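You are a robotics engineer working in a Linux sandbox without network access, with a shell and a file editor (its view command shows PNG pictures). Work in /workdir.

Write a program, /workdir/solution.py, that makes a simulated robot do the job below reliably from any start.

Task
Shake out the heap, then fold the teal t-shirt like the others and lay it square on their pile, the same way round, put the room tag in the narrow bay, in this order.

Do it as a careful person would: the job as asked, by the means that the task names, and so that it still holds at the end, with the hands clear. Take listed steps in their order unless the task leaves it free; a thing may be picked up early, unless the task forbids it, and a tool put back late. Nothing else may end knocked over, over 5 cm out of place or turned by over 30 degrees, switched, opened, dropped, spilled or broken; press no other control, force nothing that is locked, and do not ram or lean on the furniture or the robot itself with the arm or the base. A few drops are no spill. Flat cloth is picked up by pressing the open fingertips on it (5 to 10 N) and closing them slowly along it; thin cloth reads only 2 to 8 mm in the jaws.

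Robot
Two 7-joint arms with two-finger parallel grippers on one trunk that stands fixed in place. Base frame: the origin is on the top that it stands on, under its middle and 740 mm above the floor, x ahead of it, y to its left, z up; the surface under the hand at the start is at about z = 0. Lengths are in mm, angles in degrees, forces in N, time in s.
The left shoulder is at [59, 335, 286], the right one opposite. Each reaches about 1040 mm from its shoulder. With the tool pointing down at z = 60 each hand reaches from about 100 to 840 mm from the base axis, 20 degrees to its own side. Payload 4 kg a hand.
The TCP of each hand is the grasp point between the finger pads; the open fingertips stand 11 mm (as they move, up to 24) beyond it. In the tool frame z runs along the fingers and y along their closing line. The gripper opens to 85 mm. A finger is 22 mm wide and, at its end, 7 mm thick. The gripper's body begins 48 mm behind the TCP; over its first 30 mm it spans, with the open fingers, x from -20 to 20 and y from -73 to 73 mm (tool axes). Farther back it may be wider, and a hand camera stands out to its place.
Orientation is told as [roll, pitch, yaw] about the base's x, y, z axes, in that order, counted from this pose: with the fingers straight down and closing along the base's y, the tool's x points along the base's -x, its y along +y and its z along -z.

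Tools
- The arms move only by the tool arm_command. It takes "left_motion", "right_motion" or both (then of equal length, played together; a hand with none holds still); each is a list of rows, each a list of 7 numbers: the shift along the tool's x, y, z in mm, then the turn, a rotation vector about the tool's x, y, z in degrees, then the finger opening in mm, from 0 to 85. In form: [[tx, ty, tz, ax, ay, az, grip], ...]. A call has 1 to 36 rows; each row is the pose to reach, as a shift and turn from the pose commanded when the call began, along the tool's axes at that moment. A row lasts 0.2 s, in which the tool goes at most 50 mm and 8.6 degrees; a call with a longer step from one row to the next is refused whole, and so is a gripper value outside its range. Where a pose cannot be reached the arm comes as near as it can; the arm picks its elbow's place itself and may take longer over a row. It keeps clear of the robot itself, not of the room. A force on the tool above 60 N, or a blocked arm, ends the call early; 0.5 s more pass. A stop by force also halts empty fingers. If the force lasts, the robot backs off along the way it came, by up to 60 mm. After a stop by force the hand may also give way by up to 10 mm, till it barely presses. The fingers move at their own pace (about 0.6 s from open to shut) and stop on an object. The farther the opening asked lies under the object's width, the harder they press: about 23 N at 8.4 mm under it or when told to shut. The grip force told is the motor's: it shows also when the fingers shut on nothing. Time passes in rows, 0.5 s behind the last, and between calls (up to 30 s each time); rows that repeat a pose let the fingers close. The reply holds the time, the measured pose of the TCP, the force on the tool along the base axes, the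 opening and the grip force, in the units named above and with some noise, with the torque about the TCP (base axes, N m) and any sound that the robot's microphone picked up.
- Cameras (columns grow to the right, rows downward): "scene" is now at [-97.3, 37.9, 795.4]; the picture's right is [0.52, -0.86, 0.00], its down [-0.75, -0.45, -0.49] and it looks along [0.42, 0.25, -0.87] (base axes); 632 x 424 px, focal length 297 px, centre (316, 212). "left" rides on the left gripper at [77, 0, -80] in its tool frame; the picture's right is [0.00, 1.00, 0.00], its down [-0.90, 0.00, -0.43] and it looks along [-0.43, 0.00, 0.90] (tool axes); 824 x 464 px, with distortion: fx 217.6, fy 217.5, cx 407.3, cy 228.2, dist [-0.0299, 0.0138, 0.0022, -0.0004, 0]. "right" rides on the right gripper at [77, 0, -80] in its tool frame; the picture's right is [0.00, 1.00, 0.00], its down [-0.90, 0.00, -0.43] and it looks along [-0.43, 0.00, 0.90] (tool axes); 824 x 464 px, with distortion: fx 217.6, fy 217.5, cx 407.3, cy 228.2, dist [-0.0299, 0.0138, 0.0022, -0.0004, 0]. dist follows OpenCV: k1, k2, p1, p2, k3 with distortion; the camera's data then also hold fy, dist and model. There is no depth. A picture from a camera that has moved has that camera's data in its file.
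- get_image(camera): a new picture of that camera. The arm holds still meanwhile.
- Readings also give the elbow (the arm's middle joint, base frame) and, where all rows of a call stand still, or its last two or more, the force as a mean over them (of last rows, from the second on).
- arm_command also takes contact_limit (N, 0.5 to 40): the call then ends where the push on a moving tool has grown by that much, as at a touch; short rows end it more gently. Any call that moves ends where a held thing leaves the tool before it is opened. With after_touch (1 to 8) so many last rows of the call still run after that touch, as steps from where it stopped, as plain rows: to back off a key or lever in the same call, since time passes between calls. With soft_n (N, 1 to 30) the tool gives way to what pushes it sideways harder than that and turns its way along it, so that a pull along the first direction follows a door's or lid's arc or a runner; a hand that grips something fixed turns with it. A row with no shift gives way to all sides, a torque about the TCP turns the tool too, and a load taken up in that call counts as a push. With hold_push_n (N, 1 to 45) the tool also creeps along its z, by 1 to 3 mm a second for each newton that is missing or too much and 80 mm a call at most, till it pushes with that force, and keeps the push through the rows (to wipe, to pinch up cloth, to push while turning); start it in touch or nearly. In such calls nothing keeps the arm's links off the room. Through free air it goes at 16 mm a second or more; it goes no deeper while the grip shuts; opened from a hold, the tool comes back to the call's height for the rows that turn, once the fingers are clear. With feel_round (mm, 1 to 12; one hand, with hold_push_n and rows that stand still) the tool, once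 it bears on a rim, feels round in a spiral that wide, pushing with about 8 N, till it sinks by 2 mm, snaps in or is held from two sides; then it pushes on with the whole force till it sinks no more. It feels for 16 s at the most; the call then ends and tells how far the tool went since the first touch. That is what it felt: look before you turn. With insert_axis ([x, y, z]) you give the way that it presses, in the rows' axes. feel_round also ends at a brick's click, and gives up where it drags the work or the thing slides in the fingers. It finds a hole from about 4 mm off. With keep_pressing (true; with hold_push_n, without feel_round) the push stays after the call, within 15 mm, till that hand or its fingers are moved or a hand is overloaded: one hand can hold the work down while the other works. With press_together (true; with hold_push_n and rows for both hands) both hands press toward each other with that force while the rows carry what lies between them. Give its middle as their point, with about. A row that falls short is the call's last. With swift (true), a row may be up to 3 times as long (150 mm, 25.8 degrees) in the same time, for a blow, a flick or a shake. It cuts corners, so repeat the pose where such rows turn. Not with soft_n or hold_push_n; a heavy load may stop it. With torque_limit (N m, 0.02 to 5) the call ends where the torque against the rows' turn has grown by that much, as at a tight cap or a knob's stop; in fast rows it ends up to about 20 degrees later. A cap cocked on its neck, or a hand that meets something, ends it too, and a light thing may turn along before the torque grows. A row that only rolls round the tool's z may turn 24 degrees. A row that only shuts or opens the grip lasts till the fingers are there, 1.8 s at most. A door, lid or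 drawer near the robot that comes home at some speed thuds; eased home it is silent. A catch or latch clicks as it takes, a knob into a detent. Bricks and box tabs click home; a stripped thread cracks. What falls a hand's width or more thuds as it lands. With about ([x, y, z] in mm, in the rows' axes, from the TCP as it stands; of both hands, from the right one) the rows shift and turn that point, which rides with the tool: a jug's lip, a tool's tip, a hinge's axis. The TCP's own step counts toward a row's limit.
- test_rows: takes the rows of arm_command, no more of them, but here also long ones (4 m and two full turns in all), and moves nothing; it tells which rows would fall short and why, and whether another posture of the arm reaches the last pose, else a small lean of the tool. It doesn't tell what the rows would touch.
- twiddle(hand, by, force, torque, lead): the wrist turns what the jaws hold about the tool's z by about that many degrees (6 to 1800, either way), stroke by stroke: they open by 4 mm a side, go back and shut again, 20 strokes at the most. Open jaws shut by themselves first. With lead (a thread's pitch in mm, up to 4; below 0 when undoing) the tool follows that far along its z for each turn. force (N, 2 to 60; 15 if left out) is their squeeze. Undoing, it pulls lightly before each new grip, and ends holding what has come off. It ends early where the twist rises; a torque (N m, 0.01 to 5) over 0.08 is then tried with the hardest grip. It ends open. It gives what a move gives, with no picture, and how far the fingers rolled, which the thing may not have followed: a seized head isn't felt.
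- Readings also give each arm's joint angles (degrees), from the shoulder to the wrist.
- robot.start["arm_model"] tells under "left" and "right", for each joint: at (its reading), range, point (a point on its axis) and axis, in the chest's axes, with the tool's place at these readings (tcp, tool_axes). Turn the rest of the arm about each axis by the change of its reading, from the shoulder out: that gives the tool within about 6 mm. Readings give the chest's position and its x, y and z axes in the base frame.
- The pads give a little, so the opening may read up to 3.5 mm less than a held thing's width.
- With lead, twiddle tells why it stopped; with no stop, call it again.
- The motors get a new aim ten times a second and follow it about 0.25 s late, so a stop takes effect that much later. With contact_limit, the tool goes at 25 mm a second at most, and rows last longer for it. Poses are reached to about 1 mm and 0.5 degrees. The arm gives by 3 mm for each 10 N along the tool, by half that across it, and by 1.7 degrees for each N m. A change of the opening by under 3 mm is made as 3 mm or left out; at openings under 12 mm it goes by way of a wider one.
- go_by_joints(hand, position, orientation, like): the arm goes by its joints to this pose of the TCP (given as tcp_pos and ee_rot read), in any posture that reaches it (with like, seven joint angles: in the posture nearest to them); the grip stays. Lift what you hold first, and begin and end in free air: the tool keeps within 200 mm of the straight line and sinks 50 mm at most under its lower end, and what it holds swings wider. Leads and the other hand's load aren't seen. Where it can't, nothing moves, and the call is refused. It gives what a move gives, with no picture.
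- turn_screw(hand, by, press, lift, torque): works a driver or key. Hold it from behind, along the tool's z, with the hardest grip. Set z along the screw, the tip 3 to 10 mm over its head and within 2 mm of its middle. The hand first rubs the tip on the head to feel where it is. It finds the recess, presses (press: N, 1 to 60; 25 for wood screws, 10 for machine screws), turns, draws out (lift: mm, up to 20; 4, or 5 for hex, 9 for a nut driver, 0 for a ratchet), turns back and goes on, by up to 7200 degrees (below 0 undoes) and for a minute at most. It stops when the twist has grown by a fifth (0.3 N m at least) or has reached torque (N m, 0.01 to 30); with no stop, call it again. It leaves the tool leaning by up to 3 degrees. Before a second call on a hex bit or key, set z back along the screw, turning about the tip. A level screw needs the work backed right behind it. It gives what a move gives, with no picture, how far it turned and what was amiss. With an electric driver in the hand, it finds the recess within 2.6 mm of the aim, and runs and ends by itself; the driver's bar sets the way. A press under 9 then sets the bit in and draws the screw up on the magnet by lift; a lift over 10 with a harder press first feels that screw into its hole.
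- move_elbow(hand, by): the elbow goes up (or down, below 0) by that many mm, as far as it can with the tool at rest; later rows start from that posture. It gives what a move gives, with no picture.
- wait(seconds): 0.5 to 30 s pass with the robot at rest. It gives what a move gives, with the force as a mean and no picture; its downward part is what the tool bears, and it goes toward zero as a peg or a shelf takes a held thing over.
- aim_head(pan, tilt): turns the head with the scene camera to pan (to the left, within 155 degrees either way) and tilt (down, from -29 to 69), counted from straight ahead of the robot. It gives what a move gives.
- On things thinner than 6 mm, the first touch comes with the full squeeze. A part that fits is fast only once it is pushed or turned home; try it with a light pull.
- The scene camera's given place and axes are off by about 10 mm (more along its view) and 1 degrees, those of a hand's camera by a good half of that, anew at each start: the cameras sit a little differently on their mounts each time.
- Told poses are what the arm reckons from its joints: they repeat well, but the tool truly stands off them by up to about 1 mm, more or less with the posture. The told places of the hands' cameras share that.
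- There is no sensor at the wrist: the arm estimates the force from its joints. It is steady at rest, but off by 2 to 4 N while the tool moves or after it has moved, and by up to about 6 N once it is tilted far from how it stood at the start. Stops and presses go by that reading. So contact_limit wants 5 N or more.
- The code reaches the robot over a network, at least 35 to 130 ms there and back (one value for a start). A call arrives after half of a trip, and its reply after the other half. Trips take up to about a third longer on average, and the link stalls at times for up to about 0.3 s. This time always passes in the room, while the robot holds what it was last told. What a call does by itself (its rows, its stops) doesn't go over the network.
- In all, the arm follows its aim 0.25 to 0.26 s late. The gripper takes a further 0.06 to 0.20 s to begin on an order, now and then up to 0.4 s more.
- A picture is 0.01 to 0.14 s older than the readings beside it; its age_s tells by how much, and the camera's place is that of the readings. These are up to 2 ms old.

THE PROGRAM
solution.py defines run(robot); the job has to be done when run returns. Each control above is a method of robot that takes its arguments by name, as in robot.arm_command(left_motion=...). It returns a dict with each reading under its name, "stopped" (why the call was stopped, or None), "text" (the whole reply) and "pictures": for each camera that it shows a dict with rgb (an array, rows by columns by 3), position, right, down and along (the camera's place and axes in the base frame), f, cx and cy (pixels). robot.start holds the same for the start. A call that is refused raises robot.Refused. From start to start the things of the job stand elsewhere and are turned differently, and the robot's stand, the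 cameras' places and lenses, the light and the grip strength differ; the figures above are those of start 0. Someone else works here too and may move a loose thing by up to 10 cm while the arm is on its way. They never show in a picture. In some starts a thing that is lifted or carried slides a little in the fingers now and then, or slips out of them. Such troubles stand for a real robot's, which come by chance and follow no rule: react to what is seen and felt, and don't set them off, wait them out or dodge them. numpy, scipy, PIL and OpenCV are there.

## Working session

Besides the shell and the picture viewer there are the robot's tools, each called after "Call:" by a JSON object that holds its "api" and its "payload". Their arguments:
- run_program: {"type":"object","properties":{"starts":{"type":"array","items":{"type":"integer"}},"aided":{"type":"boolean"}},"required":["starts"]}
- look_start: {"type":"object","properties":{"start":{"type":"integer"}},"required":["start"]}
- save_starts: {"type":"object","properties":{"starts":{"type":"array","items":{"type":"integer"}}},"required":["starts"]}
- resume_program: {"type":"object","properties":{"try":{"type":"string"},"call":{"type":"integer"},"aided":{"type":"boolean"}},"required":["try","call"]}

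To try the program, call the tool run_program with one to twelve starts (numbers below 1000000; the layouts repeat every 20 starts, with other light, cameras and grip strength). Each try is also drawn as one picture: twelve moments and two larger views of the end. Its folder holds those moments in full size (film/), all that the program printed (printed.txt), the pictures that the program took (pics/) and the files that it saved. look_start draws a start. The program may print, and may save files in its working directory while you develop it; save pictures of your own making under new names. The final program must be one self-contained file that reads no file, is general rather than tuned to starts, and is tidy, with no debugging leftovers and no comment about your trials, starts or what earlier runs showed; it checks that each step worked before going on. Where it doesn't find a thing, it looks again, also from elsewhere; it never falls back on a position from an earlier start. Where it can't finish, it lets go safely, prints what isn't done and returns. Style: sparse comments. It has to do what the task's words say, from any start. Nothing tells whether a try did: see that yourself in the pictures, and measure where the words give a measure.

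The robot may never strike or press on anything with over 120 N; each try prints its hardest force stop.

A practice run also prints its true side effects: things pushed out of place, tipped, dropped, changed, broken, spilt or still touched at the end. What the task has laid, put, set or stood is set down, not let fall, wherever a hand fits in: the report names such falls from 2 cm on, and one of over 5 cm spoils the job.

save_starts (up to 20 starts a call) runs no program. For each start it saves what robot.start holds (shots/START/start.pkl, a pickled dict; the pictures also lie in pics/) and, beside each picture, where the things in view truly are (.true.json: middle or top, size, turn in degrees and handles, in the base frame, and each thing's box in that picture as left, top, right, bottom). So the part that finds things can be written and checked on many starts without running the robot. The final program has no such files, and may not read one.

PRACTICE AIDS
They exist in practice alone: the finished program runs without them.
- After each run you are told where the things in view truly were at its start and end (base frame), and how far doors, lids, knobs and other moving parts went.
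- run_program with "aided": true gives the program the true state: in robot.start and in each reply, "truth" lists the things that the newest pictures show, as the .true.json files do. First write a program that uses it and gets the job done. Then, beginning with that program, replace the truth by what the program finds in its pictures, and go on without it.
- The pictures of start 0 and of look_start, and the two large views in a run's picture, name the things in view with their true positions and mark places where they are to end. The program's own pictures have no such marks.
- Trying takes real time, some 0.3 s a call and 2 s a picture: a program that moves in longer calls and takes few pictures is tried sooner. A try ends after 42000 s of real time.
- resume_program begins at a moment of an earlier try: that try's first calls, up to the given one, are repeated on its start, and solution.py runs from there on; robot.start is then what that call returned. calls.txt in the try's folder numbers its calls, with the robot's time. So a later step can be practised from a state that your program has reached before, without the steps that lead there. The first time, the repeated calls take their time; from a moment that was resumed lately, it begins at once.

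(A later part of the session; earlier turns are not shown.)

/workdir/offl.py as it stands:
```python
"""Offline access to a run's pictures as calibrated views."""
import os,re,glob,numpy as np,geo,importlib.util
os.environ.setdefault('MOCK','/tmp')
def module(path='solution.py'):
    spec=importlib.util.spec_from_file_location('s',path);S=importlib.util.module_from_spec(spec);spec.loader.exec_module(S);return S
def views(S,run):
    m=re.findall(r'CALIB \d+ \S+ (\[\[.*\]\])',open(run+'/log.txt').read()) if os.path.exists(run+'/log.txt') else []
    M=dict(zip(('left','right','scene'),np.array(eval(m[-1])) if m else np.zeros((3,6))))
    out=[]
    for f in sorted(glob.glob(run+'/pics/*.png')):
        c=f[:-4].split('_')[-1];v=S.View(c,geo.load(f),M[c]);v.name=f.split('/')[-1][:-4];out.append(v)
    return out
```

```bash
cd /workdir && wc -l src/*.py && cat src/job.py
```

```text
   12 src/debug.py
  652 src/job.py
  260 src/motion.py
  255 src/things.py
  205 src/vision.py
 1384 total


# One finger stays at xy; the other comes from that way, leaning by the scoop.
Pinch = namedtuple("Pinch", "xy way opening scoop", defaults=(38.0, 0.0))

LOOK_ROUND = (((450, 330, 305, -90), (380, -80, 275, -70)),
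              ((400, 200, 235, -180), (380, -100, 305, -160)),
              ((430, 200, 305, -270), (380, -120, 255, -250)))
SIDES = {"left": 1, "right": -1}
CORNER = 74.0
ACROSS = 105.0  # the easiest heading from the right hand to the left one
PATIENCE = 1400.0
EDGES = {"hem": (400, (-15, -10)), "shoulders": (380, (0, -30)), "side": (330, (0, -35))}  # hang, place
DESCENT = ((0, 500), (0.12, 430), (0.5, 175), (0.82, 50), (1, 31))
FOLD_ARC = ((0.03, 0.12), (0.13, 0.24), (0.29, 0.33), (0.49, 0.36), (0.68, 0.34), (0.85, 0.26), (0.96, 0.14), (1, 0))


def shaken(pose):
    return [pose + dz * UP for dz in (0, -70, -70, 0, 0, -70, -70, 0, 0)]


def along_edge(outline, i, inward, opening):
    """A pinch that closes along the outline, just inside a tip."""
    return Pinch(outline[i] + 13 * inward - opening / 2 * left_of(inward), left_of(inward), opening)


def far_ends(box, outline, aside):
    """How far a folded shirt reaches ahead, that far to the left and to the right of its middle."""
    x, y = box.local(outline)
    return {h: y[abs(x - side * aside) < 8].max(initial=0) for h, side in SIDES.items()}


def corner_pinches(box, outline, depth, opening, scoop):
    """Two pinches across the far end of a folded shirt, near its corners."""
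    ends = far_ends(box, outline, CORNER)
    return {h: Pinch(box.at(side * CORNER, ends[h] - depth), box.ahead, opening, scoop) for h, side in SIDES.items()}


def by_hand(stops):
    return {h: [stop[h] for stop in stops] for h in HANDS}


def walk_from(outline, i, way, far):
    """The indices along the outline from i on, till it is that far away."""
    walk = (i + way * np.arange(len(outline) // 2)) % len(outline)
    return walk[:np.argmax(np.r_[distance(outline[walk], outline[i]) > far, True]) + 1]


def in_reach_of_both(outline, holds):
    """Whether each hand can take its place without the arms crossing."""
    line = outline[holds["left"]] - outline[holds["right"]]
    return np.linalg.norm(line) > 205 and abs(wrap(heading(line) - ACROSS)) < 90


def holds_near(outline, places):
    """The outline's points next to two places, shared out between the hands."""
    ends = [distance(outline, place).argmin() for place in places]
    holds = dict(zip(HANDS, sorted(ends, key=lambda i: -outline[i] @ direction(ACROSS))))
    return holds if in_reach_of_both(outline, holds) else None


def shoulder_holds(outline, neck, way):
    """The left hand's place lies that way along the outline from the collar."""
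    collar = distance(outline, neck.origin).argmin()
    holds = {h: walk_from(outline, collar, side * way, 128)[-1] for h, side in SIDES.items()}
    return holds if in_reach_of_both(outline, holds) else None


class Job:
    def __init__(self, robot):
        self.robot, self.arms, self.eyes = robot, Arms(robot), Eyes(robot)
        self.table = self.work = self.pile = self.heap = self.tag = None
        self.trunk = self.tray_edge = None
        self.shaken, self.back_up = False, None
        self.lays, self.missed, self.tried = [], [], []

    # Looking

    def look_from(self, xy, height, camera_side=None, hand="left"):
        """A view down on a place."""
        arms = self.arms
        side = heading(xy - SHOULDER[hand][:2]) if camera_side is None else camera_side
        stand = xy - 25 * direction(side)
        if hand == "left":
            stand -= max(200 - distance(stand, SHOULDER["right"][:2]), 0) * direction(side)
        yaw = arms.easy_yaws({hand: side + 180}, [({hand: stand}, 0)], 360)[hand]
        with contextlib.suppress(Setback):
            arms.reach({hand: [self.risen(hand), arms.aim(hand, stand, height, yaw)]})
        return self.eyes.view(hand)

    def risen(self, hand, z=135.0):
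        now = self.arms.pose[hand]
        return self.arms.aim(hand, z=max(now[2], z), lean=now[LEAN])

    def park(self, hand):
        """Swing an arm out of the way."""
        place = SHOULDER[hand][:2] + (np.array([420, 0]) if hand == "left" else np.array([270, -230]))
        yaw = self.arms.easy_yaws({hand: 0}, [({hand: place}, 0)], 30)[hand]
        self.arms.reach({hand: [self.risen(hand, 180), self.arms.aim(hand, place, 290, yaw)]})

    def seek(self, name, find, views=(), last_seen=None):
        """What find makes of the views at hand, else of new ones by the left hand and the head."""
        def new_views():
            if last_seen is not None:
                yield self.look_from(last_seen, 270)
            yield self.eyes.view("scene")
            for hand in HANDS:
                self.park(hand)
            for pan, tilt in ((30, 60), (-30, 65), (60, 50), (10, 45)):
                self.arms.take(self.robot.aim_head(pan=pan, tilt=tilt))
                yield self.eyes.view("scene")
            for place in ((560, 560), (620, 280), (420, 80), (290, -130), (200, -260)):
                yield self.look_from(np.array(place, float), 280)

        for view in itertools.chain(views, new_views()):
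            found = find(view)
            if found is not None:
                return found
        raise Setback(f"the {name} is nowhere to be seen")

    def look_round(self):
        views = [self.eyes.view(c, p) for c, p in self.robot.start["pictures"].items()]
        for stand in LOOK_ROUND:
            self.arms.go({h: [self.arms.aim(h, p[:2], p[2], p[3])] for h, p in zip(HANDS, stand)}, pace=100)
            views += [self.eyes.view(h) for h in HANDS]
        views = self.eyes.calibrate(views)
        head, hands = [v for v in views if v.camera == "scene"], [v for v in views if v.camera != "scene"]
        self.table = self.seek("table's edge", find_table, head + hands)
        self.pile = self.seek("pile", find_pile, hands + head)
        self.heap = middle_of(self.seek("teal shirt", find_shirt, hands + head))
        self.tag = next(filter(None, map(find_tag, head + hands)), None)
        self.choose_work_place()

    def choose_work_place(self):
        """Between the mast, the table's edge and the tray; the neckline is to lie at the origin."""
        table = self.table
        self.trunk = table.local((0, 0))[0]
        x, y = table.local(Frame(self.pile.origin, self.pile.angle, 340, 226).corners())
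        near = np.argsort(y)[:2]
        near = near[np.argsort(x[near])]
        self.tray_edge = np.interp([80, 340], x[near], y[near]).min()
        past_mast = np.sqrt(max(115 ** 2 - (333 - self.trunk) ** 2, 0))
        self.work = Frame(table.at(220, min(max(past_mast + 440, 500), self.tray_edge - 42)), table.angle)
        log("PLACE", "trunk", round(self.trunk), "tray", round(self.tray_edge), "top", table.local(self.work.origin)[1].round())  #DBG

    def survey(self, centre, z=4.0, height=345.0):
        """Both hands look down on the shirt."""
        arms, place = self.arms, Frame(centre, self.table.angle)
        spots = {"left": place.at(110, 45), "right": place.at(-110, 0)}
        yaws = arms.easy_yaws({h: place.angle + 180 for h in HANDS}, [(spots, 0)], 360)
        grips = {"left": 85, "right": 50}
        arms.reach({h: [self.risen(h), arms.aim(h, spots[h], height, yaws[h], grips[h])] for h in HANDS})
        views = [self.eyes.view(h) for h in HANDS]
        outline = teal_outline(views, z)
        snap({4: "open", 7: "side", 12: "half"}[z], views[1].top(z)[0], lines=[] if outline is None else [outline])  #DBG
        if outline is None:
            self.shaken = False
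            raise Miss("the shirt is not where it was laid")
        return outline, views

    def look_at_pile(self):
        self.pile = self.seek("pile", find_pile, last_seen=self.pile.origin)
        log("PILE", self.pile.origin.round(), round(self.pile.angle, 1), round(self.pile.length), round(self.pile.width))  #DBG

    # Handling cloth

    def pinch(self, pinches, later=(), surface=1.0, feel=False):
        """Press the open fingertips on the cloth and close them along it; later holds the stops to come."""
        arms = self.arms
        centres = {h: p.xy + p.way * p.opening / 2 for h, p in pinches.items()}
        yaws = arms.easy_yaws({h: heading(p.way) - 90 for h, p in pinches.items()}, [(centres, 0), *later])
        give = {h: left_of(p.way) for h, p in pinches.items()}
        poses = eased({h: arms.aim(h, centres[h], surface + 4, yaws[h], p.opening, -p.scoop * p.way)
                       for h, p in pinches.items()}, give)
        for pose in poses.values():
            pose[2] += touch_height(pose)
        try:
            arms.reach({h: [p + 85 * UP] for h, p in poses.items()})
        except Setback as setback:
            self.missed += centres.values()
            raise Miss(setback) from None
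        if feel:
            arms.go({h: [p - surface * UP] for h, p in poses.items()}, ease=False, contact_limit=7)
        elif not arms.go({h: [p + 15 * UP, p] for h, p in poses.items()}, ease=False):
            raise Setback("a hand does not get down to the cloth")
        for h, pose in poses.items():
            pose[2] = arms.pose[h][2]
        arms.play([{h: poses[h] - shut * p.opening * np.r_[p.way / 2, 0, 0, 1, 0, 0] for h, p in pinches.items()}
                   for shut in (0, 0, 0, 0.25, 0.5, 0.75, 1, 1.02)], hold_push_n=7)
        if min(map(arms.width, pinches)) < 2:
            self.missed += [centres[h] for h in pinches if arms.width(h) < 2]
            self.let_go({h: p.way for h, p in pinches.items()})
            raise Miss("the fingers caught too little cloth")
        self.missed = []

    def carry(self, paths, pace=48.0):
        arrived = self.arms.go(paths, pace)
        if not all(map(self.arms.holds, paths)):
            raise Setback("the load slipped out of the fingers")
        if not arrived:
            self.arms.raise_elbows(paths)
            if not self.arms.go({h: p[-1:] for h, p in paths.items()}):
                raise Setback("an arm does not get to its place")

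    def let_go(self, ways, opening=36.0):
        """Open so that one finger smooths the pinched edge down that way, and rise."""
        paths = {}
        for h, way in ways.items():
            shut = self.arms.pose[h].copy()
            free = shut + np.r_[way * opening / 2, 0, 0, opening - shut[GRIP], 0, 0]
            free[2] += max(touch_height(free) - touch_height(shut), 0)
            paths[h] = [(shut + free) / 2, free, free + UP, free + 20 * UP, free + 62 * UP]
        self.arms.go(paths)

    def put_down(self):
        """Lower what the hands hold onto the work place and leave them empty and raised."""
        arms = self.arms
        holding = [h for h in HANDS if arms.holds(h)]
        if holding and self.work is not None:
            high = {h: max(arms.pose[h][2], 120) for h in HANDS}
            spots = {h: self.work.at(110 * SIDES[h] if len(holding) == 2 else 0, -230) for h in holding}
            for h in set(HANDS) - set(holding):
                arms.go({h: [arms.aim(h, z=high[h] + 60, grip=50)]})
                self.park(h)
            low = {h: arms.aim(h, spots[h] + 110 * self.work.ahead, 12 if arms.width(h) < 20 else 0) for h in holding}
            arms.go({h: [arms.aim(h, z=high[h]), arms.aim(h, spots[h], high[h]), low[h]] for h in holding})
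        opened = {h: arms.aim(h, grip=max(arms.width(h) + 10, 50), lean=arms.pose[h][LEAN]) for h in HANDS}
        arms.go({h: [pose] * 3 for h, pose in opened.items()}, ease=False)
        arms.go({h: [self.risen(h, 180)] for h in HANDS})

    def lay(self, end, half, length, yaws):
        """Shake what hangs from both hands, then draw it onto the table so that the hands finish at the end."""
        def at(back, z, room=0.0):
            outward = end.at(half, -back) - SHOULDER["left"][:2]
            shift = max(room - np.linalg.norm(outward), 0) * unit(outward)
            return {h: self.arms.aim(h, end.at(side * half, -back) + shift, z, yaws[h]) for h, side in SIDES.items()}

        top, paths = at(length - 110, length + 66, room=290), {}
        for h in HANDS:
            first = self.risen(h, 195)
            first[:2] += 0.3 * (top[h][:2] - first[:2])
            paths[h] = [first] + shaken(top[h]) + [at(length + 45, length + z)[h] for z in (36, 6)]
        self.carry(paths, pace=80)
        self.arms.raise_elbows()
        stops = [at(length - 15, length - 34), at(0.6 * length, 0.5 * length - 14), at(0.3 * length, 0.2 * length - 4),
                 at(45, 26), at(0, 9), at(0, 5)]
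        self.carry(by_hand(stops))

    def turn_over(self, travel, rise):
        """Lead each pinch over an arc to the end of its travel."""
        def arc(start, step):
            far = np.linalg.norm(step)
            return [start + np.r_[step * ahead, far * up + rise * min(0.35 + 3 * ahead, 1), 0, 0, 0, 0]
                    for ahead, up in FOLD_ARC]

        self.carry({h: arc(self.arms.pose[h], step) for h, step in travel.items()})
        self.let_go({h: unit(step) for h, step in travel.items()})

    # Shaking out and spreading

    def shake_out(self, pick=None):
        """Hang the shirt by a tip, shake it, take its lowest tip too and lay it out between the two."""
        arms, table = self.arms, self.table
        self.park("right")
        view = self.look_from(self.heap + 50 * unit(self.heap - SHOULDER["left"][:2]), 270 if self.shaken else 235)
        outline = find_shirt(view)
        if outline is None:
            self.heap = middle_of(self.seek("teal shirt", find_shirt))
            raise Miss("the shirt has been moved")
        if pick is None:
            middle = middle_of(outline)
            long = np.linalg.eigh(np.cov(outline.T))[1][:, 1]
            reach = (outline - middle) @ long * np.sign(long @ middle)
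            pick = outline[reach > reach.max() - 25].mean(0)
        misses = sum(distance(outline, place) < 45 for place in self.missed)
        awkward = (misses > 1) | (table.local(outline)[0] < 35) | self.pile.covers(outline, 118, 130)
        i = (distance(outline, pick) + 999 * awkward).argmin()
        inward = inward_at(outline, i, 10)
        snap("heap", view.top(4)[0], [outline[i]], [outline])  #DBG
        high = table.at(self.trunk - 140, self.tray_edge - 150)
        tail = table.at(max(self.trunk - 290, 110), self.tray_edge - 385)
        head = table.at(self.trunk + 190, self.tray_edge - 35)
        aside = 225 + 0.6 * max(570 - self.tray_edge, 0)  # keeps the hem off the mast
        end = Frame(table.at(max(self.trunk - aside, 130), self.tray_edge - 75), table.angle)
        later = [({"left": tail}, 0), ({"left": end.at(205, -340)}, -45)]
        if self.pile.covers(middle_of(outline), 95, 115):
            self.pinch({"left": Pinch(middle_of(outline) - 20 * inward, inward)}, later, PILE_TOP, feel=True)
< truncated lines 295-404 >
..., 22 - shirt.length)
        stance = np.r_[0, shirt.angle + 180, 0, -20 * shirt.ahead]
        while hem < -340 and crowding({"right": np.r_[shirt.at(side * 150, hem), stance]}).any():
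            hem += 8
        edges = {"left": (x[sleeve] - 5, y[sleeve] + 5), "right": (x[abs(y - hem) < 12].max(initial=0), hem)}
        if side < 0:  # both fingers have to stand on the table
            edges = {h: (min(x, self.table.local(shirt.at(0, y))[0] - 22), y) for h, (x, y) in edges.items()}
        return edges

    def fold_side(self, shirt, outline, side):
        """Fold a side with its sleeve onto the back, so that the pile's width is left."""
        crease, way = self.pile.width / 2 - 10, side * shirt.left
        for attempt in range(4):
            x, y = shirt.local(outline)
            x = side * x
            log("SIDE", side, [int(x[abs(y + a) < 12].max(initial=0)) for a in range(30, 450, 45)])  #DBG
            if x.max() < crease + 29:
                return outline
            edges = {h: e for h, e in self.side_edges(shirt, x, y, side).items() if e[0] > crease + 22}
            if not edges or attempt == 3:
                break
            pinches = {h: Pinch(shirt.at(side * (x - 27), y), way, 38, 4 * attempt) for h, (x, y) in edges.items()}
            across = {h: max(2 * (x - 29 - crease) + 6 * (h == "right"), 30) for h, (x, y) in edges.items()}
            with contextlib.suppress(Miss):
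                self.pinch(pinches)
                self.turn_over({h: -far * way for h, far in across.items()}, 8)
            outline, _ = self.survey(shirt.at(0, -215), 7)
        raise Setback("a side does not stay folded")

    def fold_in_half(self, shirt, outline):
        """Bring the collar over onto the hem, so that the pile's length is left."""
        for attempt in range(5):
            strip = measure_folded(outline, shirt)
            log("STRIP", strip.origin.round(), round(strip.angle, 1), round(strip.length), round(strip.width))  #DBG
            if strip.length < 400 or abs(strip.width - self.pile.width + 6) > 28:
                break
            pinches = corner_pinches(strip, outline, 32 + 8 * attempt, 42 + 8 * attempt, min(4 * attempt, 8))
            spots = {h: strip.local(p.xy) for h, p in pinches.items()}
            crease = strip.length / 2 - self.pile.length - 16
            try:
                self.pinch(pinches, [({h: strip.at(x, 2 * crease - y) for h, (x, y) in spots.items()}, 0)], 3)
            except Miss:
                outline, _ = self.survey(strip.origin, 7)
                continue
            self.turn_over({h: 2 * (crease + x / 45 - y) * strip.ahead for h, (x, y) in spots.items()}, 14)
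            return Frame(strip.at(0, crease - self.pile.length / 2), strip.angle)
        raise Setback("the shirt does not fold in half")

    def measure_package(self, frame, outline, view, floor):
        """The folded shirt's box, headed towards its fold, if it will be like those on the pile."""
        package = measure_folded(outline, frame)
        growth, creases = (0, 450) if floor else (14, 850)  # drawing it onto the pile widens and smooths it
        fold = far_ends(package, outline, 55)
        x, y = package.local(outline); slant = fold["left"] - fold["right"]  #DBG
        full = area_of(outline) / package.length / package.width  #DBG
        log("PACKAGE", package.origin.round(), round(package.angle, 1), round(package.length), round(package.width), "x", x.min().round(), x.max().round(), "full %.2f slant %.1f" % (full, slant), "creased", creased_area(view, package, floor + 11))  #DBG
        if max(abs(package.length - self.pile.length - 10), abs(package.width + growth - self.pile.width - 7)) > 25:
            raise Setback("the folded shirt is not of the pile's size")
        if abs(fold["left"] - fold["right"]) > 11 or np.ptp(outline @ package.left) > self.pile.width + 30:
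            raise Setback("the folded shirt is not square")
        if creased_area(view, package, floor + 11) > creases:
            raise Setback("the folded shirt is not smooth")
        return package

    def drape(self, package, outline, floor, attempt):
        """Take the package by its fold, and draw it onto the pile from the collar's end."""
        arms, depth, bite = self.arms, 30, 20
        goal = Frame(self.pile.origin, self.pile.angle + 180)
        turn = wrap(goal.angle - package.angle)
        pinches = corner_pinches(package, outline, depth, depth + 14, 10 + 4 * attempt)
        spots = {h: np.array(package.local(p.xy + (depth - bite) * p.way)) for h, p in pinches.items()}
        hang = package.length / 2 + np.mean([y for x, y in spots.values()])
        later = [({h: goal.at(x, y - back) for h, (x, y) in spots.items()}, turn) for back in (0, hang)]
        self.pinch(pinches, later, floor + 5)
        held = {h: arms.pose[h].copy() for h in HANDS}

        def turned(places, z, angle):
            spin = Rotation.from_euler("z", angle, degrees=True).as_matrix()[:2, :2]
            return {h: arms.aim(h, places[h], z, held[h][YAW] + angle, lean=spin @ held[h][LEAN]) for h in HANDS}

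        def over_pile(back, z):
            places = {h: goal.at(x, y - back) for h, (x, y) in spots.items()}
            return turned(places, z, wrap(goal.angle - package.angle))

        def on_the_way(part, z, share):
            start, end = (np.mean([p[:2] for p in poses.values()], 0) for poses in (held, over_pile(hang + 25, z)))
            frame = Frame(start + part * (end - start), package.angle + share * turn)
            outward = frame.at(CORNER, 0) - SHOULDER["left"][:2]
            frame.origin += max(205 + 0.65 * z - np.linalg.norm(outward), 0) * unit(unit(outward) + package.ahead)
            return turned({h: frame.at(side * CORNER, 0) for h, side in SIDES.items()}, z, share * turn)

        high = PILE_TOP + hang + 30
        stops = [on_the_way(part, floor + z, 0) for part, z in ((0, 30), (0.075, 0.55 * hang), (0.15, hang + 25))]
        stops += [on_the_way(0.5, high, 0.4), on_the_way(0.8, high, 0.8), over_pile(hang + 25, high)]
        self.carry(by_hand(stops), pace=45)
        arms.raise_elbows()
        self.pile = follow_pile(self.eyes.view("left"), self.pile)
        goal = Frame(self.pile.origin, self.pile.angle + 180)
        stops = [over_pile(hang + 20, PILE_TOP + hang + 8)]
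        stops += [over_pile((hang + 15) * (1 - t), PILE_TOP + 12 + (hang - 12) * (1 - t ** 1.2))
                  for t in (0.15, 0.35, 0.55, 0.75, 0.9, 1, 1)]
        self.carry(by_hand(stops), pace=35)
        self.let_go({h: goal.ahead for h in HANDS}, depth + 10)
        arms.go({h: [self.risen(h, 200)] for h in HANDS})

    def stack(self, frame):
        """Lay the folded shirt on the pile, and again if its edges are not over the pile's."""
        floor = 0.0
        for attempt in range(3):
            if not floor:
                outline, views = self.survey(frame.origin, 12, 260)
                package = self.measure_package(frame, outline, views[0], floor)
                self.park("right")
                self.look_at_pile()
            try:
                self.drape(package, outline, floor, attempt)
                floor = PILE_TOP
            except Miss:
                if not floor:
                    continue
            pile = self.pile
            self.heap = pile.origin
            self.park("right")
            views = [self.look_from(pile.origin, 280)]
            outline = teal_outline(views, PILE_TOP + 10)
            if outline is None:
                break
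            snap("final", views[0].top(PILE_TOP + 10)[0], lines=[outline, pile.corners()])  #DBG
            package = self.measure_package(Frame(pile.origin, pile.angle + 180), outline, views[0], floor)
            x, y = pile.local(outline)
            beyond = np.array([x.max(), -x.min(), y.max(), -y.min()]) - np.repeat([pile.width, pile.length], 2) / 2 - 4
            log("FINAL", "beyond (left right collar fold)", beyond.round(), "box", np.round(pile.local(package.origin)), round(wrap(package.angle - pile.angle, 180), 1))  #DBG
            if VAR.pop("spoil", "") == "pile": break  #DBG
            if abs(beyond).max() < (23 if attempt else 20):
                return
        raise Setback("the shirt does not lie square on the pile")

    def do_shirt(self):
        shirt, outline = self.spread()
        for side in (-1, 1):
            outline = self.fold_side(shirt, outline, side)
        if VAR.get("spoil") == "strip": VAR.pop("spoil"); raise Setback("spoilt")  #DBG
        self.stack(self.fold_in_half(shirt, outline))

    # The tag

    def feel_down(self, pose, last):
        """Lower the left hand, gently over the last stretch; tells whether it got there."""
        if self.arms.pose["left"][2] > pose[2] + last + 8:
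            self.arms.go({"left": [pose + last * UP]}, ease=False)
        for limit in (7, 10):
            self.arms.go({"left": [pose]}, ease=False, contact_limit=limit)
            if self.arms.pose["left"][2] < pose[2] + 7:
                return True
        return False

    def take_tag(self, tag, yaw, lean, by_ends, floor=0.0):
        """Grip the tag by its ends or sides, after a last look from above; tells the grip's height."""
        arms, width = self.arms, 74 if by_ends else 31
        offset = np.zeros(2) if by_ends else -0.75 * lean
        for _ in range(4):
            yaw += wrap(tag.angle - 90 * by_ends - yaw, 180)
            arms.reach({"left": [arms.aim("left", tag.origin + offset, 115, yaw, min(width + 25, 85), lean)]})
            seen = find_tag(self.eyes.view("left"), tag.origin, 150, floor + TAG_HEIGHT)
            log("TAG", seen and (seen.origin.round(1), round(seen.angle), round(seen.length), round(seen.width)))  #DBG
            if seen is None:
                raise Miss("the tag is not where it was")
            shift, turn = seen.origin - tag.origin, wrap(seen.angle - tag.angle, 180)
            self.tag = tag = seen
            if np.linalg.norm(shift) > 30:
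                raise Miss("the tag has been moved")
            if np.linalg.norm(shift) < 8 and abs(turn) < 6:
                break
        else:
            raise Miss("the tag does not lie still")
        pose = arms.aim("left", tag.origin + offset, 0, yaw + turn, width, lean)
        pose[2], pose[GRIP] = floor + 4 + touch_height(pose), arms.pose["left"][GRIP]
        if not self.feel_down(pose, 80 if self.pile.covers(tag.origin, 150, 140) else 28):
            raise Miss("a finger came down on something")
        pose[GRIP] = width - 12
        arms.go({"left": [pose] * 3}, ease=False)
        if abs(arms.width("left") - width) > 7:
            raise Miss("the fingers missed the tag")
        return pose[2] - floor

    def set_down(self, pose):
        """Lower the tag till it stands, and let go."""
        arms = self.arms
        self.carry({"left": [pose + 22 * UP]})
        if not self.feel_down(pose - 2 * UP, 24):
            raise Setback("the tag does not go down to the bottom")
        free = arms.aim("left", grip=min(arms.width("left") + 20, 85), lean=arms.pose["left"][LEAN])
        arms.go({"left": [free] * 3 + [free + 90 * UP]}, ease=False)

    def look_at_bay(self):
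        """The narrow bay, at whichever end of the pile it is."""
        ends = [Frame(self.pile.at(0, -end * PILE_TO_BAY), self.pile.angle + 90 - 90 * end) for end in (1, -1)]
        return self.seek("narrow bay", lambda view: find_bay(view, *ends), last_seen=self.pile.at(0, -130))

    def do_tag(self):
        arms = self.arms
        self.park("right")
        bay = self.look_at_bay()
        tag = self.seek("room tag", find_tag, [self.eyes.view("scene")], self.tag and self.tag.origin)
        self.tag = tag = self.tag if self.tag and distance(tag.origin, self.tag.origin) < 60 else tag
        if distance(tag.origin, SHOULDER["right"][:2]) < 135:  # too near the other arm's foot for wide open jaws
            lean = -20 * tag.ahead * np.sign(tag.ahead @ (tag.origin - SHOULDER["right"][:2]))
            self.take_tag(tag, arms.easy_yaws({"left": tag.angle}, [({"left": tag.origin}, 0)])["left"], lean, False)
            held = arms.pose["left"].copy()
            shift = np.r_[self.work.at(0, -330) - held[:2], 0, 0, 0, 0, 0]
            self.carry({"left": [held + 25 * UP, held + shift + 25 * UP]})
            self.set_down(held + shift)
            self.tag = tag = Frame(self.tag.origin + shift[:2], self.tag.angle)
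        near_end = -np.sign(bay.left @ bay.origin)
        before, spot = bay.at(210 * near_end, 0), bay.at(25 * near_end, 0)
        tilt = easy_lean("left", np.r_[spot, 10], bay.ahead) @ bay.ahead
        yaw = arms.easy_yaws({"left": bay.angle}, [({"left": spot}, 0)], 360)["left"]
        first = yaw + wrap(tag.angle - 90 - yaw, 180)
        arms.reach({"left": [self.risen("left"), arms.aim("left", tag.origin, 170, first)]})
        z = self.take_tag(tag, first, tilt * direction(first), True, BAY_FLOOR * bay.covers(tag.origin, 110, 30))
        lean = tilt * bay.ahead
        high = z + (110 if self.pile.covers(np.linspace(arms.xy("left"), before), 170, 160).any() else 36)
        self.carry({"left": [self.risen("left", high), arms.aim("left", before, high, yaw, lean=lean)]})
        arms.raise_elbows(["left"])
        self.carry({"left": [arms.aim("left", xy, z + 36, yaw, lean=lean) for xy in (before, spot)]}, pace=35)
        self.set_down(arms.aim("left", spot, z + BAY_FLOOR, yaw, lean=lean))
        arms.go({"left": [self.risen("left", 150)]})
        view = self.eyes.view("left")
        bay, self.tag = find_bay(view, bay) or self.look_at_bay(), find_tag(view, spot, 100, BAY_FLOOR + TAG_HEIGHT)
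        log("TAG IN BAY", self.tag and (np.round(bay.local(self.tag.origin)), round(wrap(self.tag.angle - bay.angle - 90, 180))))  #DBG
        if self.tag is None or not bay.covers(self.tag.corners(), 112, 32).all():
            raise Setback("the tag does not lie in the narrow bay")

    def see_through(self, step, tries, what):
        """Try a step till it has worked, letting go safely after each setback."""
        for _ in range(tries):
            try:
                step()
                return True
            except (Setback, self.robot.Refused) as setback:
                log("SETBACK", setback)  #DBG
                why = setback
            with contextlib.suppress(Setback, self.robot.Refused):
                self.put_down()
        print(f"Not done: {what}, as {why}.")
        return False


def run(robot):
    job = Job(robot)
    VAR.update(VARIANTS.get(tuple(int(round(x)) for x in robot.start["left_tcp_pos"][:2]), {})); log("VARIANT", VAR)  #DBG
    job.shaken = robot.start["t"] > 1  #DBG
    if job.see_through(job.look_round, 2, "the whole job"):
        job.see_through(job.do_shirt, 6, "folding the shirt and laying it on the pile")
        job.see_through(job.do_tag, 8, "putting the tag in the narrow bay")
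        job.see_through(lambda: job.park("left"), 2, "drawing the hand back")
```

```bash
cd /workdir && cat pk11.py && cat build.py && cat mk.sh && ls exp | head -50
```

```text
import sys,glob,os,re,numpy as np,cv2,pickle
import offl,geo,pk2
from multiprocessing import Pool
S=pk2.S
num=lambda f:int(os.path.basename(f).split('_')[0]);cam=lambda f:f[:-4].split('_')[-1]
def step(o,box):
    x,y=box.local(o);ys=box.length/2-np.arange(22,135,4);r=[]
    for s in(1,-1):
        e=np.array([(s*x)[abs(y-k)<4].max(initial=0) for k in ys])
        r.append(max((e[i:i+9].max()-e[i]) for i in range(len(e)-1)))
    return r
def one(a):
    d,n=a;_,mount,pile,out=pk2.D[d]
    fs=sorted(glob.glob(d+'/pics/*.png'),key=lambda f:(num(f),f))
    pairs=[(fs[i-1],f) for i,f in enumerate(fs) if cam(f)=='right' and cam(fs[i-1])=='left' and num(fs[i-1])==num(f)-1 and 9<num(f)<n][::-1]
    for p in pairs:
        o=S.teal_outline([S.View(cam(f),geo.load(f),mount[cam(f)]) for f in p],4)
        if cv2.contourArea(o.astype(np.float32))>120000: break
    sh,m=S.fit_shirt(o);x,y=sh.local(o)
    c=np.mean([np.median(x[(y<-215)&(y>-320)&(s*x>0)]) for s in(1,-1)]);x=x-c
    area=[np.clip([(s*x)[abs(y-k)<3].max(initial=0)-155 for k in range(-200,-20,3)],0,None).sum()*3 for s in(1,-1)]
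    return p,o,[(s*x)[y>-200].max() for s in(1,-1)],area
if __name__=='__main__':
    T=list(pk2.items('table'));P=list(pk2.items('pile'))
    res=Pool(4).map(one,[('runs/'+n.split(':')[0].replace('_','_start'),int(n.split(':')[1])) for n,*_ in T])
    pickle.dump([(t[0],r) for t,r in zip(T,res)],open('/tmp/open.pkl','wb'))
    for (name,vs,o,box),(p,_,ext,area) in zip(T,res):
        r,n=name.split(':');f=[q for q in P if q[0].split(':')[0]==r and 0<int(q[0].split(':')[1])-int(n)<40]
        print('%-12s'%name,'reach %3.0f %3.0f'%tuple(ext),'area %5.0f %5.0f'%tuple(area),'step table %2.0f %2.0f'%tuple(step(o,box)),'pile %2.0f %2.0f'%tuple(step(*f[0][2:])) if f else '')
"""build.py [--final] 'start:{...}' ... -> solution.py"""
import sys,pickle,re
VAR={}
V={}
for a in sys.argv[1:]:
    if a.startswith('--'): continue
    n,d=a.split(':',1);k=tuple(int(round(x)) for x in pickle.load(open(f'shots/{n}/start.pkl','rb'))['left_tcp_pos'][:2]);V[k]=eval('dict('+d+')')
s=''.join(open(f'src/{p}.py').read()+(f'VAR, VARIANTS = {VAR}, {V}  #DBG\n' if p=='debug' else '') for p in('motion','debug','vision','things','job'))
if '--final' in sys.argv: s=''.join(l for l in s.splitlines(True) if '#DBG' not in l)
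open('solution.py','w').write(s)
# usage: mk.sh FLAT starts...
F=$1; shift
for n in "$@"; do echo $n; done | xargs -P2 -I{} sh -c "FLAT=$F timeout 560 python mock1.py {} 2>&1 | sed -e 's/ F \[0, 0, 0\]//g' > /tmp/m{}.txt"
for n in "$@"; do echo "--- $n"; grep -A1 -E '!!|SETBACK|Traceback|Error|^==|PLACE|FINAL|TAG IN|PACKAGE|File' /tmp/m$n.txt | grep -v '^--' | cut -c1-200; done
e1.py
e2.py
e3.py
e4.py
e5.py
motion_old.py
necks.pkl
outl.pkl
solution_015.py
src_009
src_010
src_011
src_012
src_013
src_014
src_015
src_017
src_018
```

```bash
cd /workdir && sed -n 288,410p src/job.py
```

```text
        else:
            self.pinch({"left": along_edge(outline, i, inward, 50)}, later, 3)
        self.heap, self.back_up, self.lays, self.tried = self.work.at(0, -230), None, [], [outline[i]]
        start = arms.xy("left")
        descent = [arms.aim("left", tail + part * (head - tail), z) for part, z in DESCENT]
        ascent = [arms.aim("left", start + 60 * inward, 225), arms.aim("left", start + 0.25 * (high - start), 490)]
        self.carry({"left": ascent + shaken(arms.aim("left", high, 555)) + descent[:1]}, pace=80)
        self.carry({"left": descent[1:]}, pace=60)
        self.shaken = True
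        for behind in (400, 240):
            view = self.look_from(head + behind * unit(tail - head), 250, heading(head - tail), "right")
            outline = find_shirt(view)
            if outline is not None:
                break
        else:
            raise Setback("the shirt's far tip is out of sight")
        i = distance(outline, arms.xy("left")).argmax()
        if distance(outline[i], arms.xy("left")) < 240:
            raise Setback("the shirt does not unfold")
        inward = unit(arms.xy("left") - outline[i])
        turn = wrap(table.angle + 90 - heading(inward))
        snap("strip", view.top(4)[0], [outline[i]], [outline])  #DBG
        later = [({"right": end.at(-205, y)}, turn) for y in (0, -340)]
        self.pinch({"right": along_edge(outline, i, inward, 40)}, later, 2)
        yaws = {"left": arms.pose["left"][YAW] - 45, "right": arms.pose["right"][YAW] + turn}
        self.lay(end, 0.485 * distance(arms.xy("left"), arms.xy("right")), 300, yaws)
        self.tried += map(arms.xy, HANDS)
        self.let_go({h: np.zeros(2) for h in HANDS}, 50)

    def lay_by(self, edge, outline, holds):
        """Pinch an edge at two places, shake the shirt and lay it flat with that edge ahead."""
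        length, place = EDGES[edge]
        end = Frame(self.work.at(*place), self.work.angle)
        line = unit(outline[holds["left"]] - outline[holds["right"]])
        turn = wrap(end.angle + 90 - heading(line))
        turns_over = sum(left_of(line) @ inward_at(outline, i) for i in holds.values()) < 0
        outward = left_of(line) * (1 if turns_over else -1)
        half = distance(outline[holds["left"]], outline[holds["right"]]) / 2
        on_table = outline + np.outer(np.maximum(18 - self.table.local(outline)[0], 0), self.table.left)
        self.pinch({h: Pinch(on_table[i] - 27 * outward, outward, 36) for h, i in holds.items()},
                   [({h: end.at(half * side, y) for h, side in SIDES.items()}, turn) for y in (0, -420)])
        half = distance(self.arms.xy("left"), self.arms.xy("right")) / 2
        self.lay(end, half, length, {h: self.arms.pose[h][YAW] + turn for h in HANDS})
        self.let_go({h: end.ahead for h in HANDS})
        self.lays.append(edge)
        if self.back_up is not None:
            self.back_up = self.back_up != turns_over
        log("LAID", edge, "back up", self.back_up)  #DBG

    def tell_face(self, neck, views, clear):
        """Which face is up, by the collar's front seam; a crumpled collar may hide it, so then what is known stays."""
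        seams = [seam for seam in (front_seam(view, neck) for view in views) if seam is not None]
        if not seams:
            self.park("right")
            seams = [front_seam(self.look_from(neck.at(0, -30), 220), neck) or 0]
        log("SEAM", np.round(seams, 2), clear, self.back_up)  #DBG
        if self.back_up is None or max(seams) > 1.2 or clear and max(seams) < 0.75:
            self.back_up = max(seams) < 0.92

    def open_further(self, outline, shirt, matched, neck):
        """One step towards a shirt that lies open: by its hem, else by its shoulders or a side, else by a tip."""
        collar = neck or matched > 700 and collar_gap(outline, shirt) < 50 and shirt
        hem = (matched > 490 and hem_gap(outline, shirt) < (25 if collar else 45)
               and holds_near(outline, shirt.at(np.array([132, -132]), -420)))
        nearly_done = self.back_up and shirt.ahead @ self.work.ahead > 0.5
        if hem and self.lays[-1:] != ["hem"] and (neck is None or nearly_done):
            return self.lay_by("hem", outline, hem)
        way = 1 if self.back_up else -1  # the left hand is to take the wearer's left side
        shoulders = collar and shoulder_holds(outline, collar, way)
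        if shoulders:
            return self.lay_by("shoulders", outline, shoulders)
        on_table = outline[self.table.local(outline)[0] > 22]
        side = holds_near(on_table, shirt.at(way * np.array([160, 215]), np.array([-395, -140])))
        if collar and hem and side and self.back_up is not None and self.lays[-1:] != ["side"]:
            return self.lay_by("side", on_table, side)
        shoulders = collar and shoulder_holds(outline, collar, -way)
        if shoulders:
            return self.lay_by("shoulders", outline, shoulders)
        self.shake_out(sharpest_tip(outline, self.tried))

    def spread(self):
        """Get the shirt to lie open on its front, with its collar away from the robot."""
        self.back_up, self.lays = None, []
        while self.arms.reading["t"] < PATIENCE:
            with contextlib.suppress(Miss):
                if not self.shaken:
                    self.shake_out()
                outline, views = self.survey(self.work.at(0, -215))
                self.heap = middle_of(outline)
                if len(self.missed) > 2 or len(self.lays) > 9:
                    self.shake_out(sharpest_tip(outline, self.tried))
                    continue
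                shirt, matched = fit_shirt(outline)
                neck = find_neck(outline, shirt, matched)
                if neck is not None:
                    self.tell_face(neck, views, neck is not shirt)
                flat = measure_open(outline, neck, self.work.angle) if neck and self.back_up else None
                if flat is not None and distance(flat.origin, self.work.origin) < 60:
                    shoulders = min(shoulder_gap(outline, shirt), shoulder_gap(outline, neck))
                    if "hem" in self.lays and hem_gap(outline, shirt) < 25 and shoulders < 14 or len(self.lays) > 5:
                        return flat, outline
                self.open_further(outline, shirt, matched, neck)
        raise Setback("the shirt does not come to lie open")

    # Folding

    def side_edges(self, shirt, x, y, side):
        """Where the sleeve and the hem's corner can be taken on one side, as x outwards and y."""
        sleeve = np.where((y > -200) & (y < -15), x - 0.25 * abs(y + 150), -999).argmax()
        hem = max(y[np.where(y < -320, x - 0.35 * y, -999).argmax()], 22 - shirt.length)
        stance = np.r_[0, shirt.angle + 180, 0, -20 * shirt.ahead]
        while hem < -340 and crowding({"right": np.r_[shirt.at(side * 150, hem), stance]}).any():
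            hem += 8
        edges = {"left": (x[sleeve] - 5, y[sleeve] + 5), "right": (x[abs(y - hem) < 12].max(initial=0), hem)}
        if side < 0:  # both fingers have to stand on the table
            edges = {h: (min(x, self.table.local(shirt.at(0, y))[0] - 22), y) for h, (x, y) in edges.items()}
        return edges

    def fold_side(self, shirt, outline, side):
        """Fold a side with its sleeve onto the back, so that the pile's width is left."""
        crease, way = self.pile.width / 2 - 10, side * shirt.left
        for attempt in range(4):
            x, y = shirt.local(outline)
```

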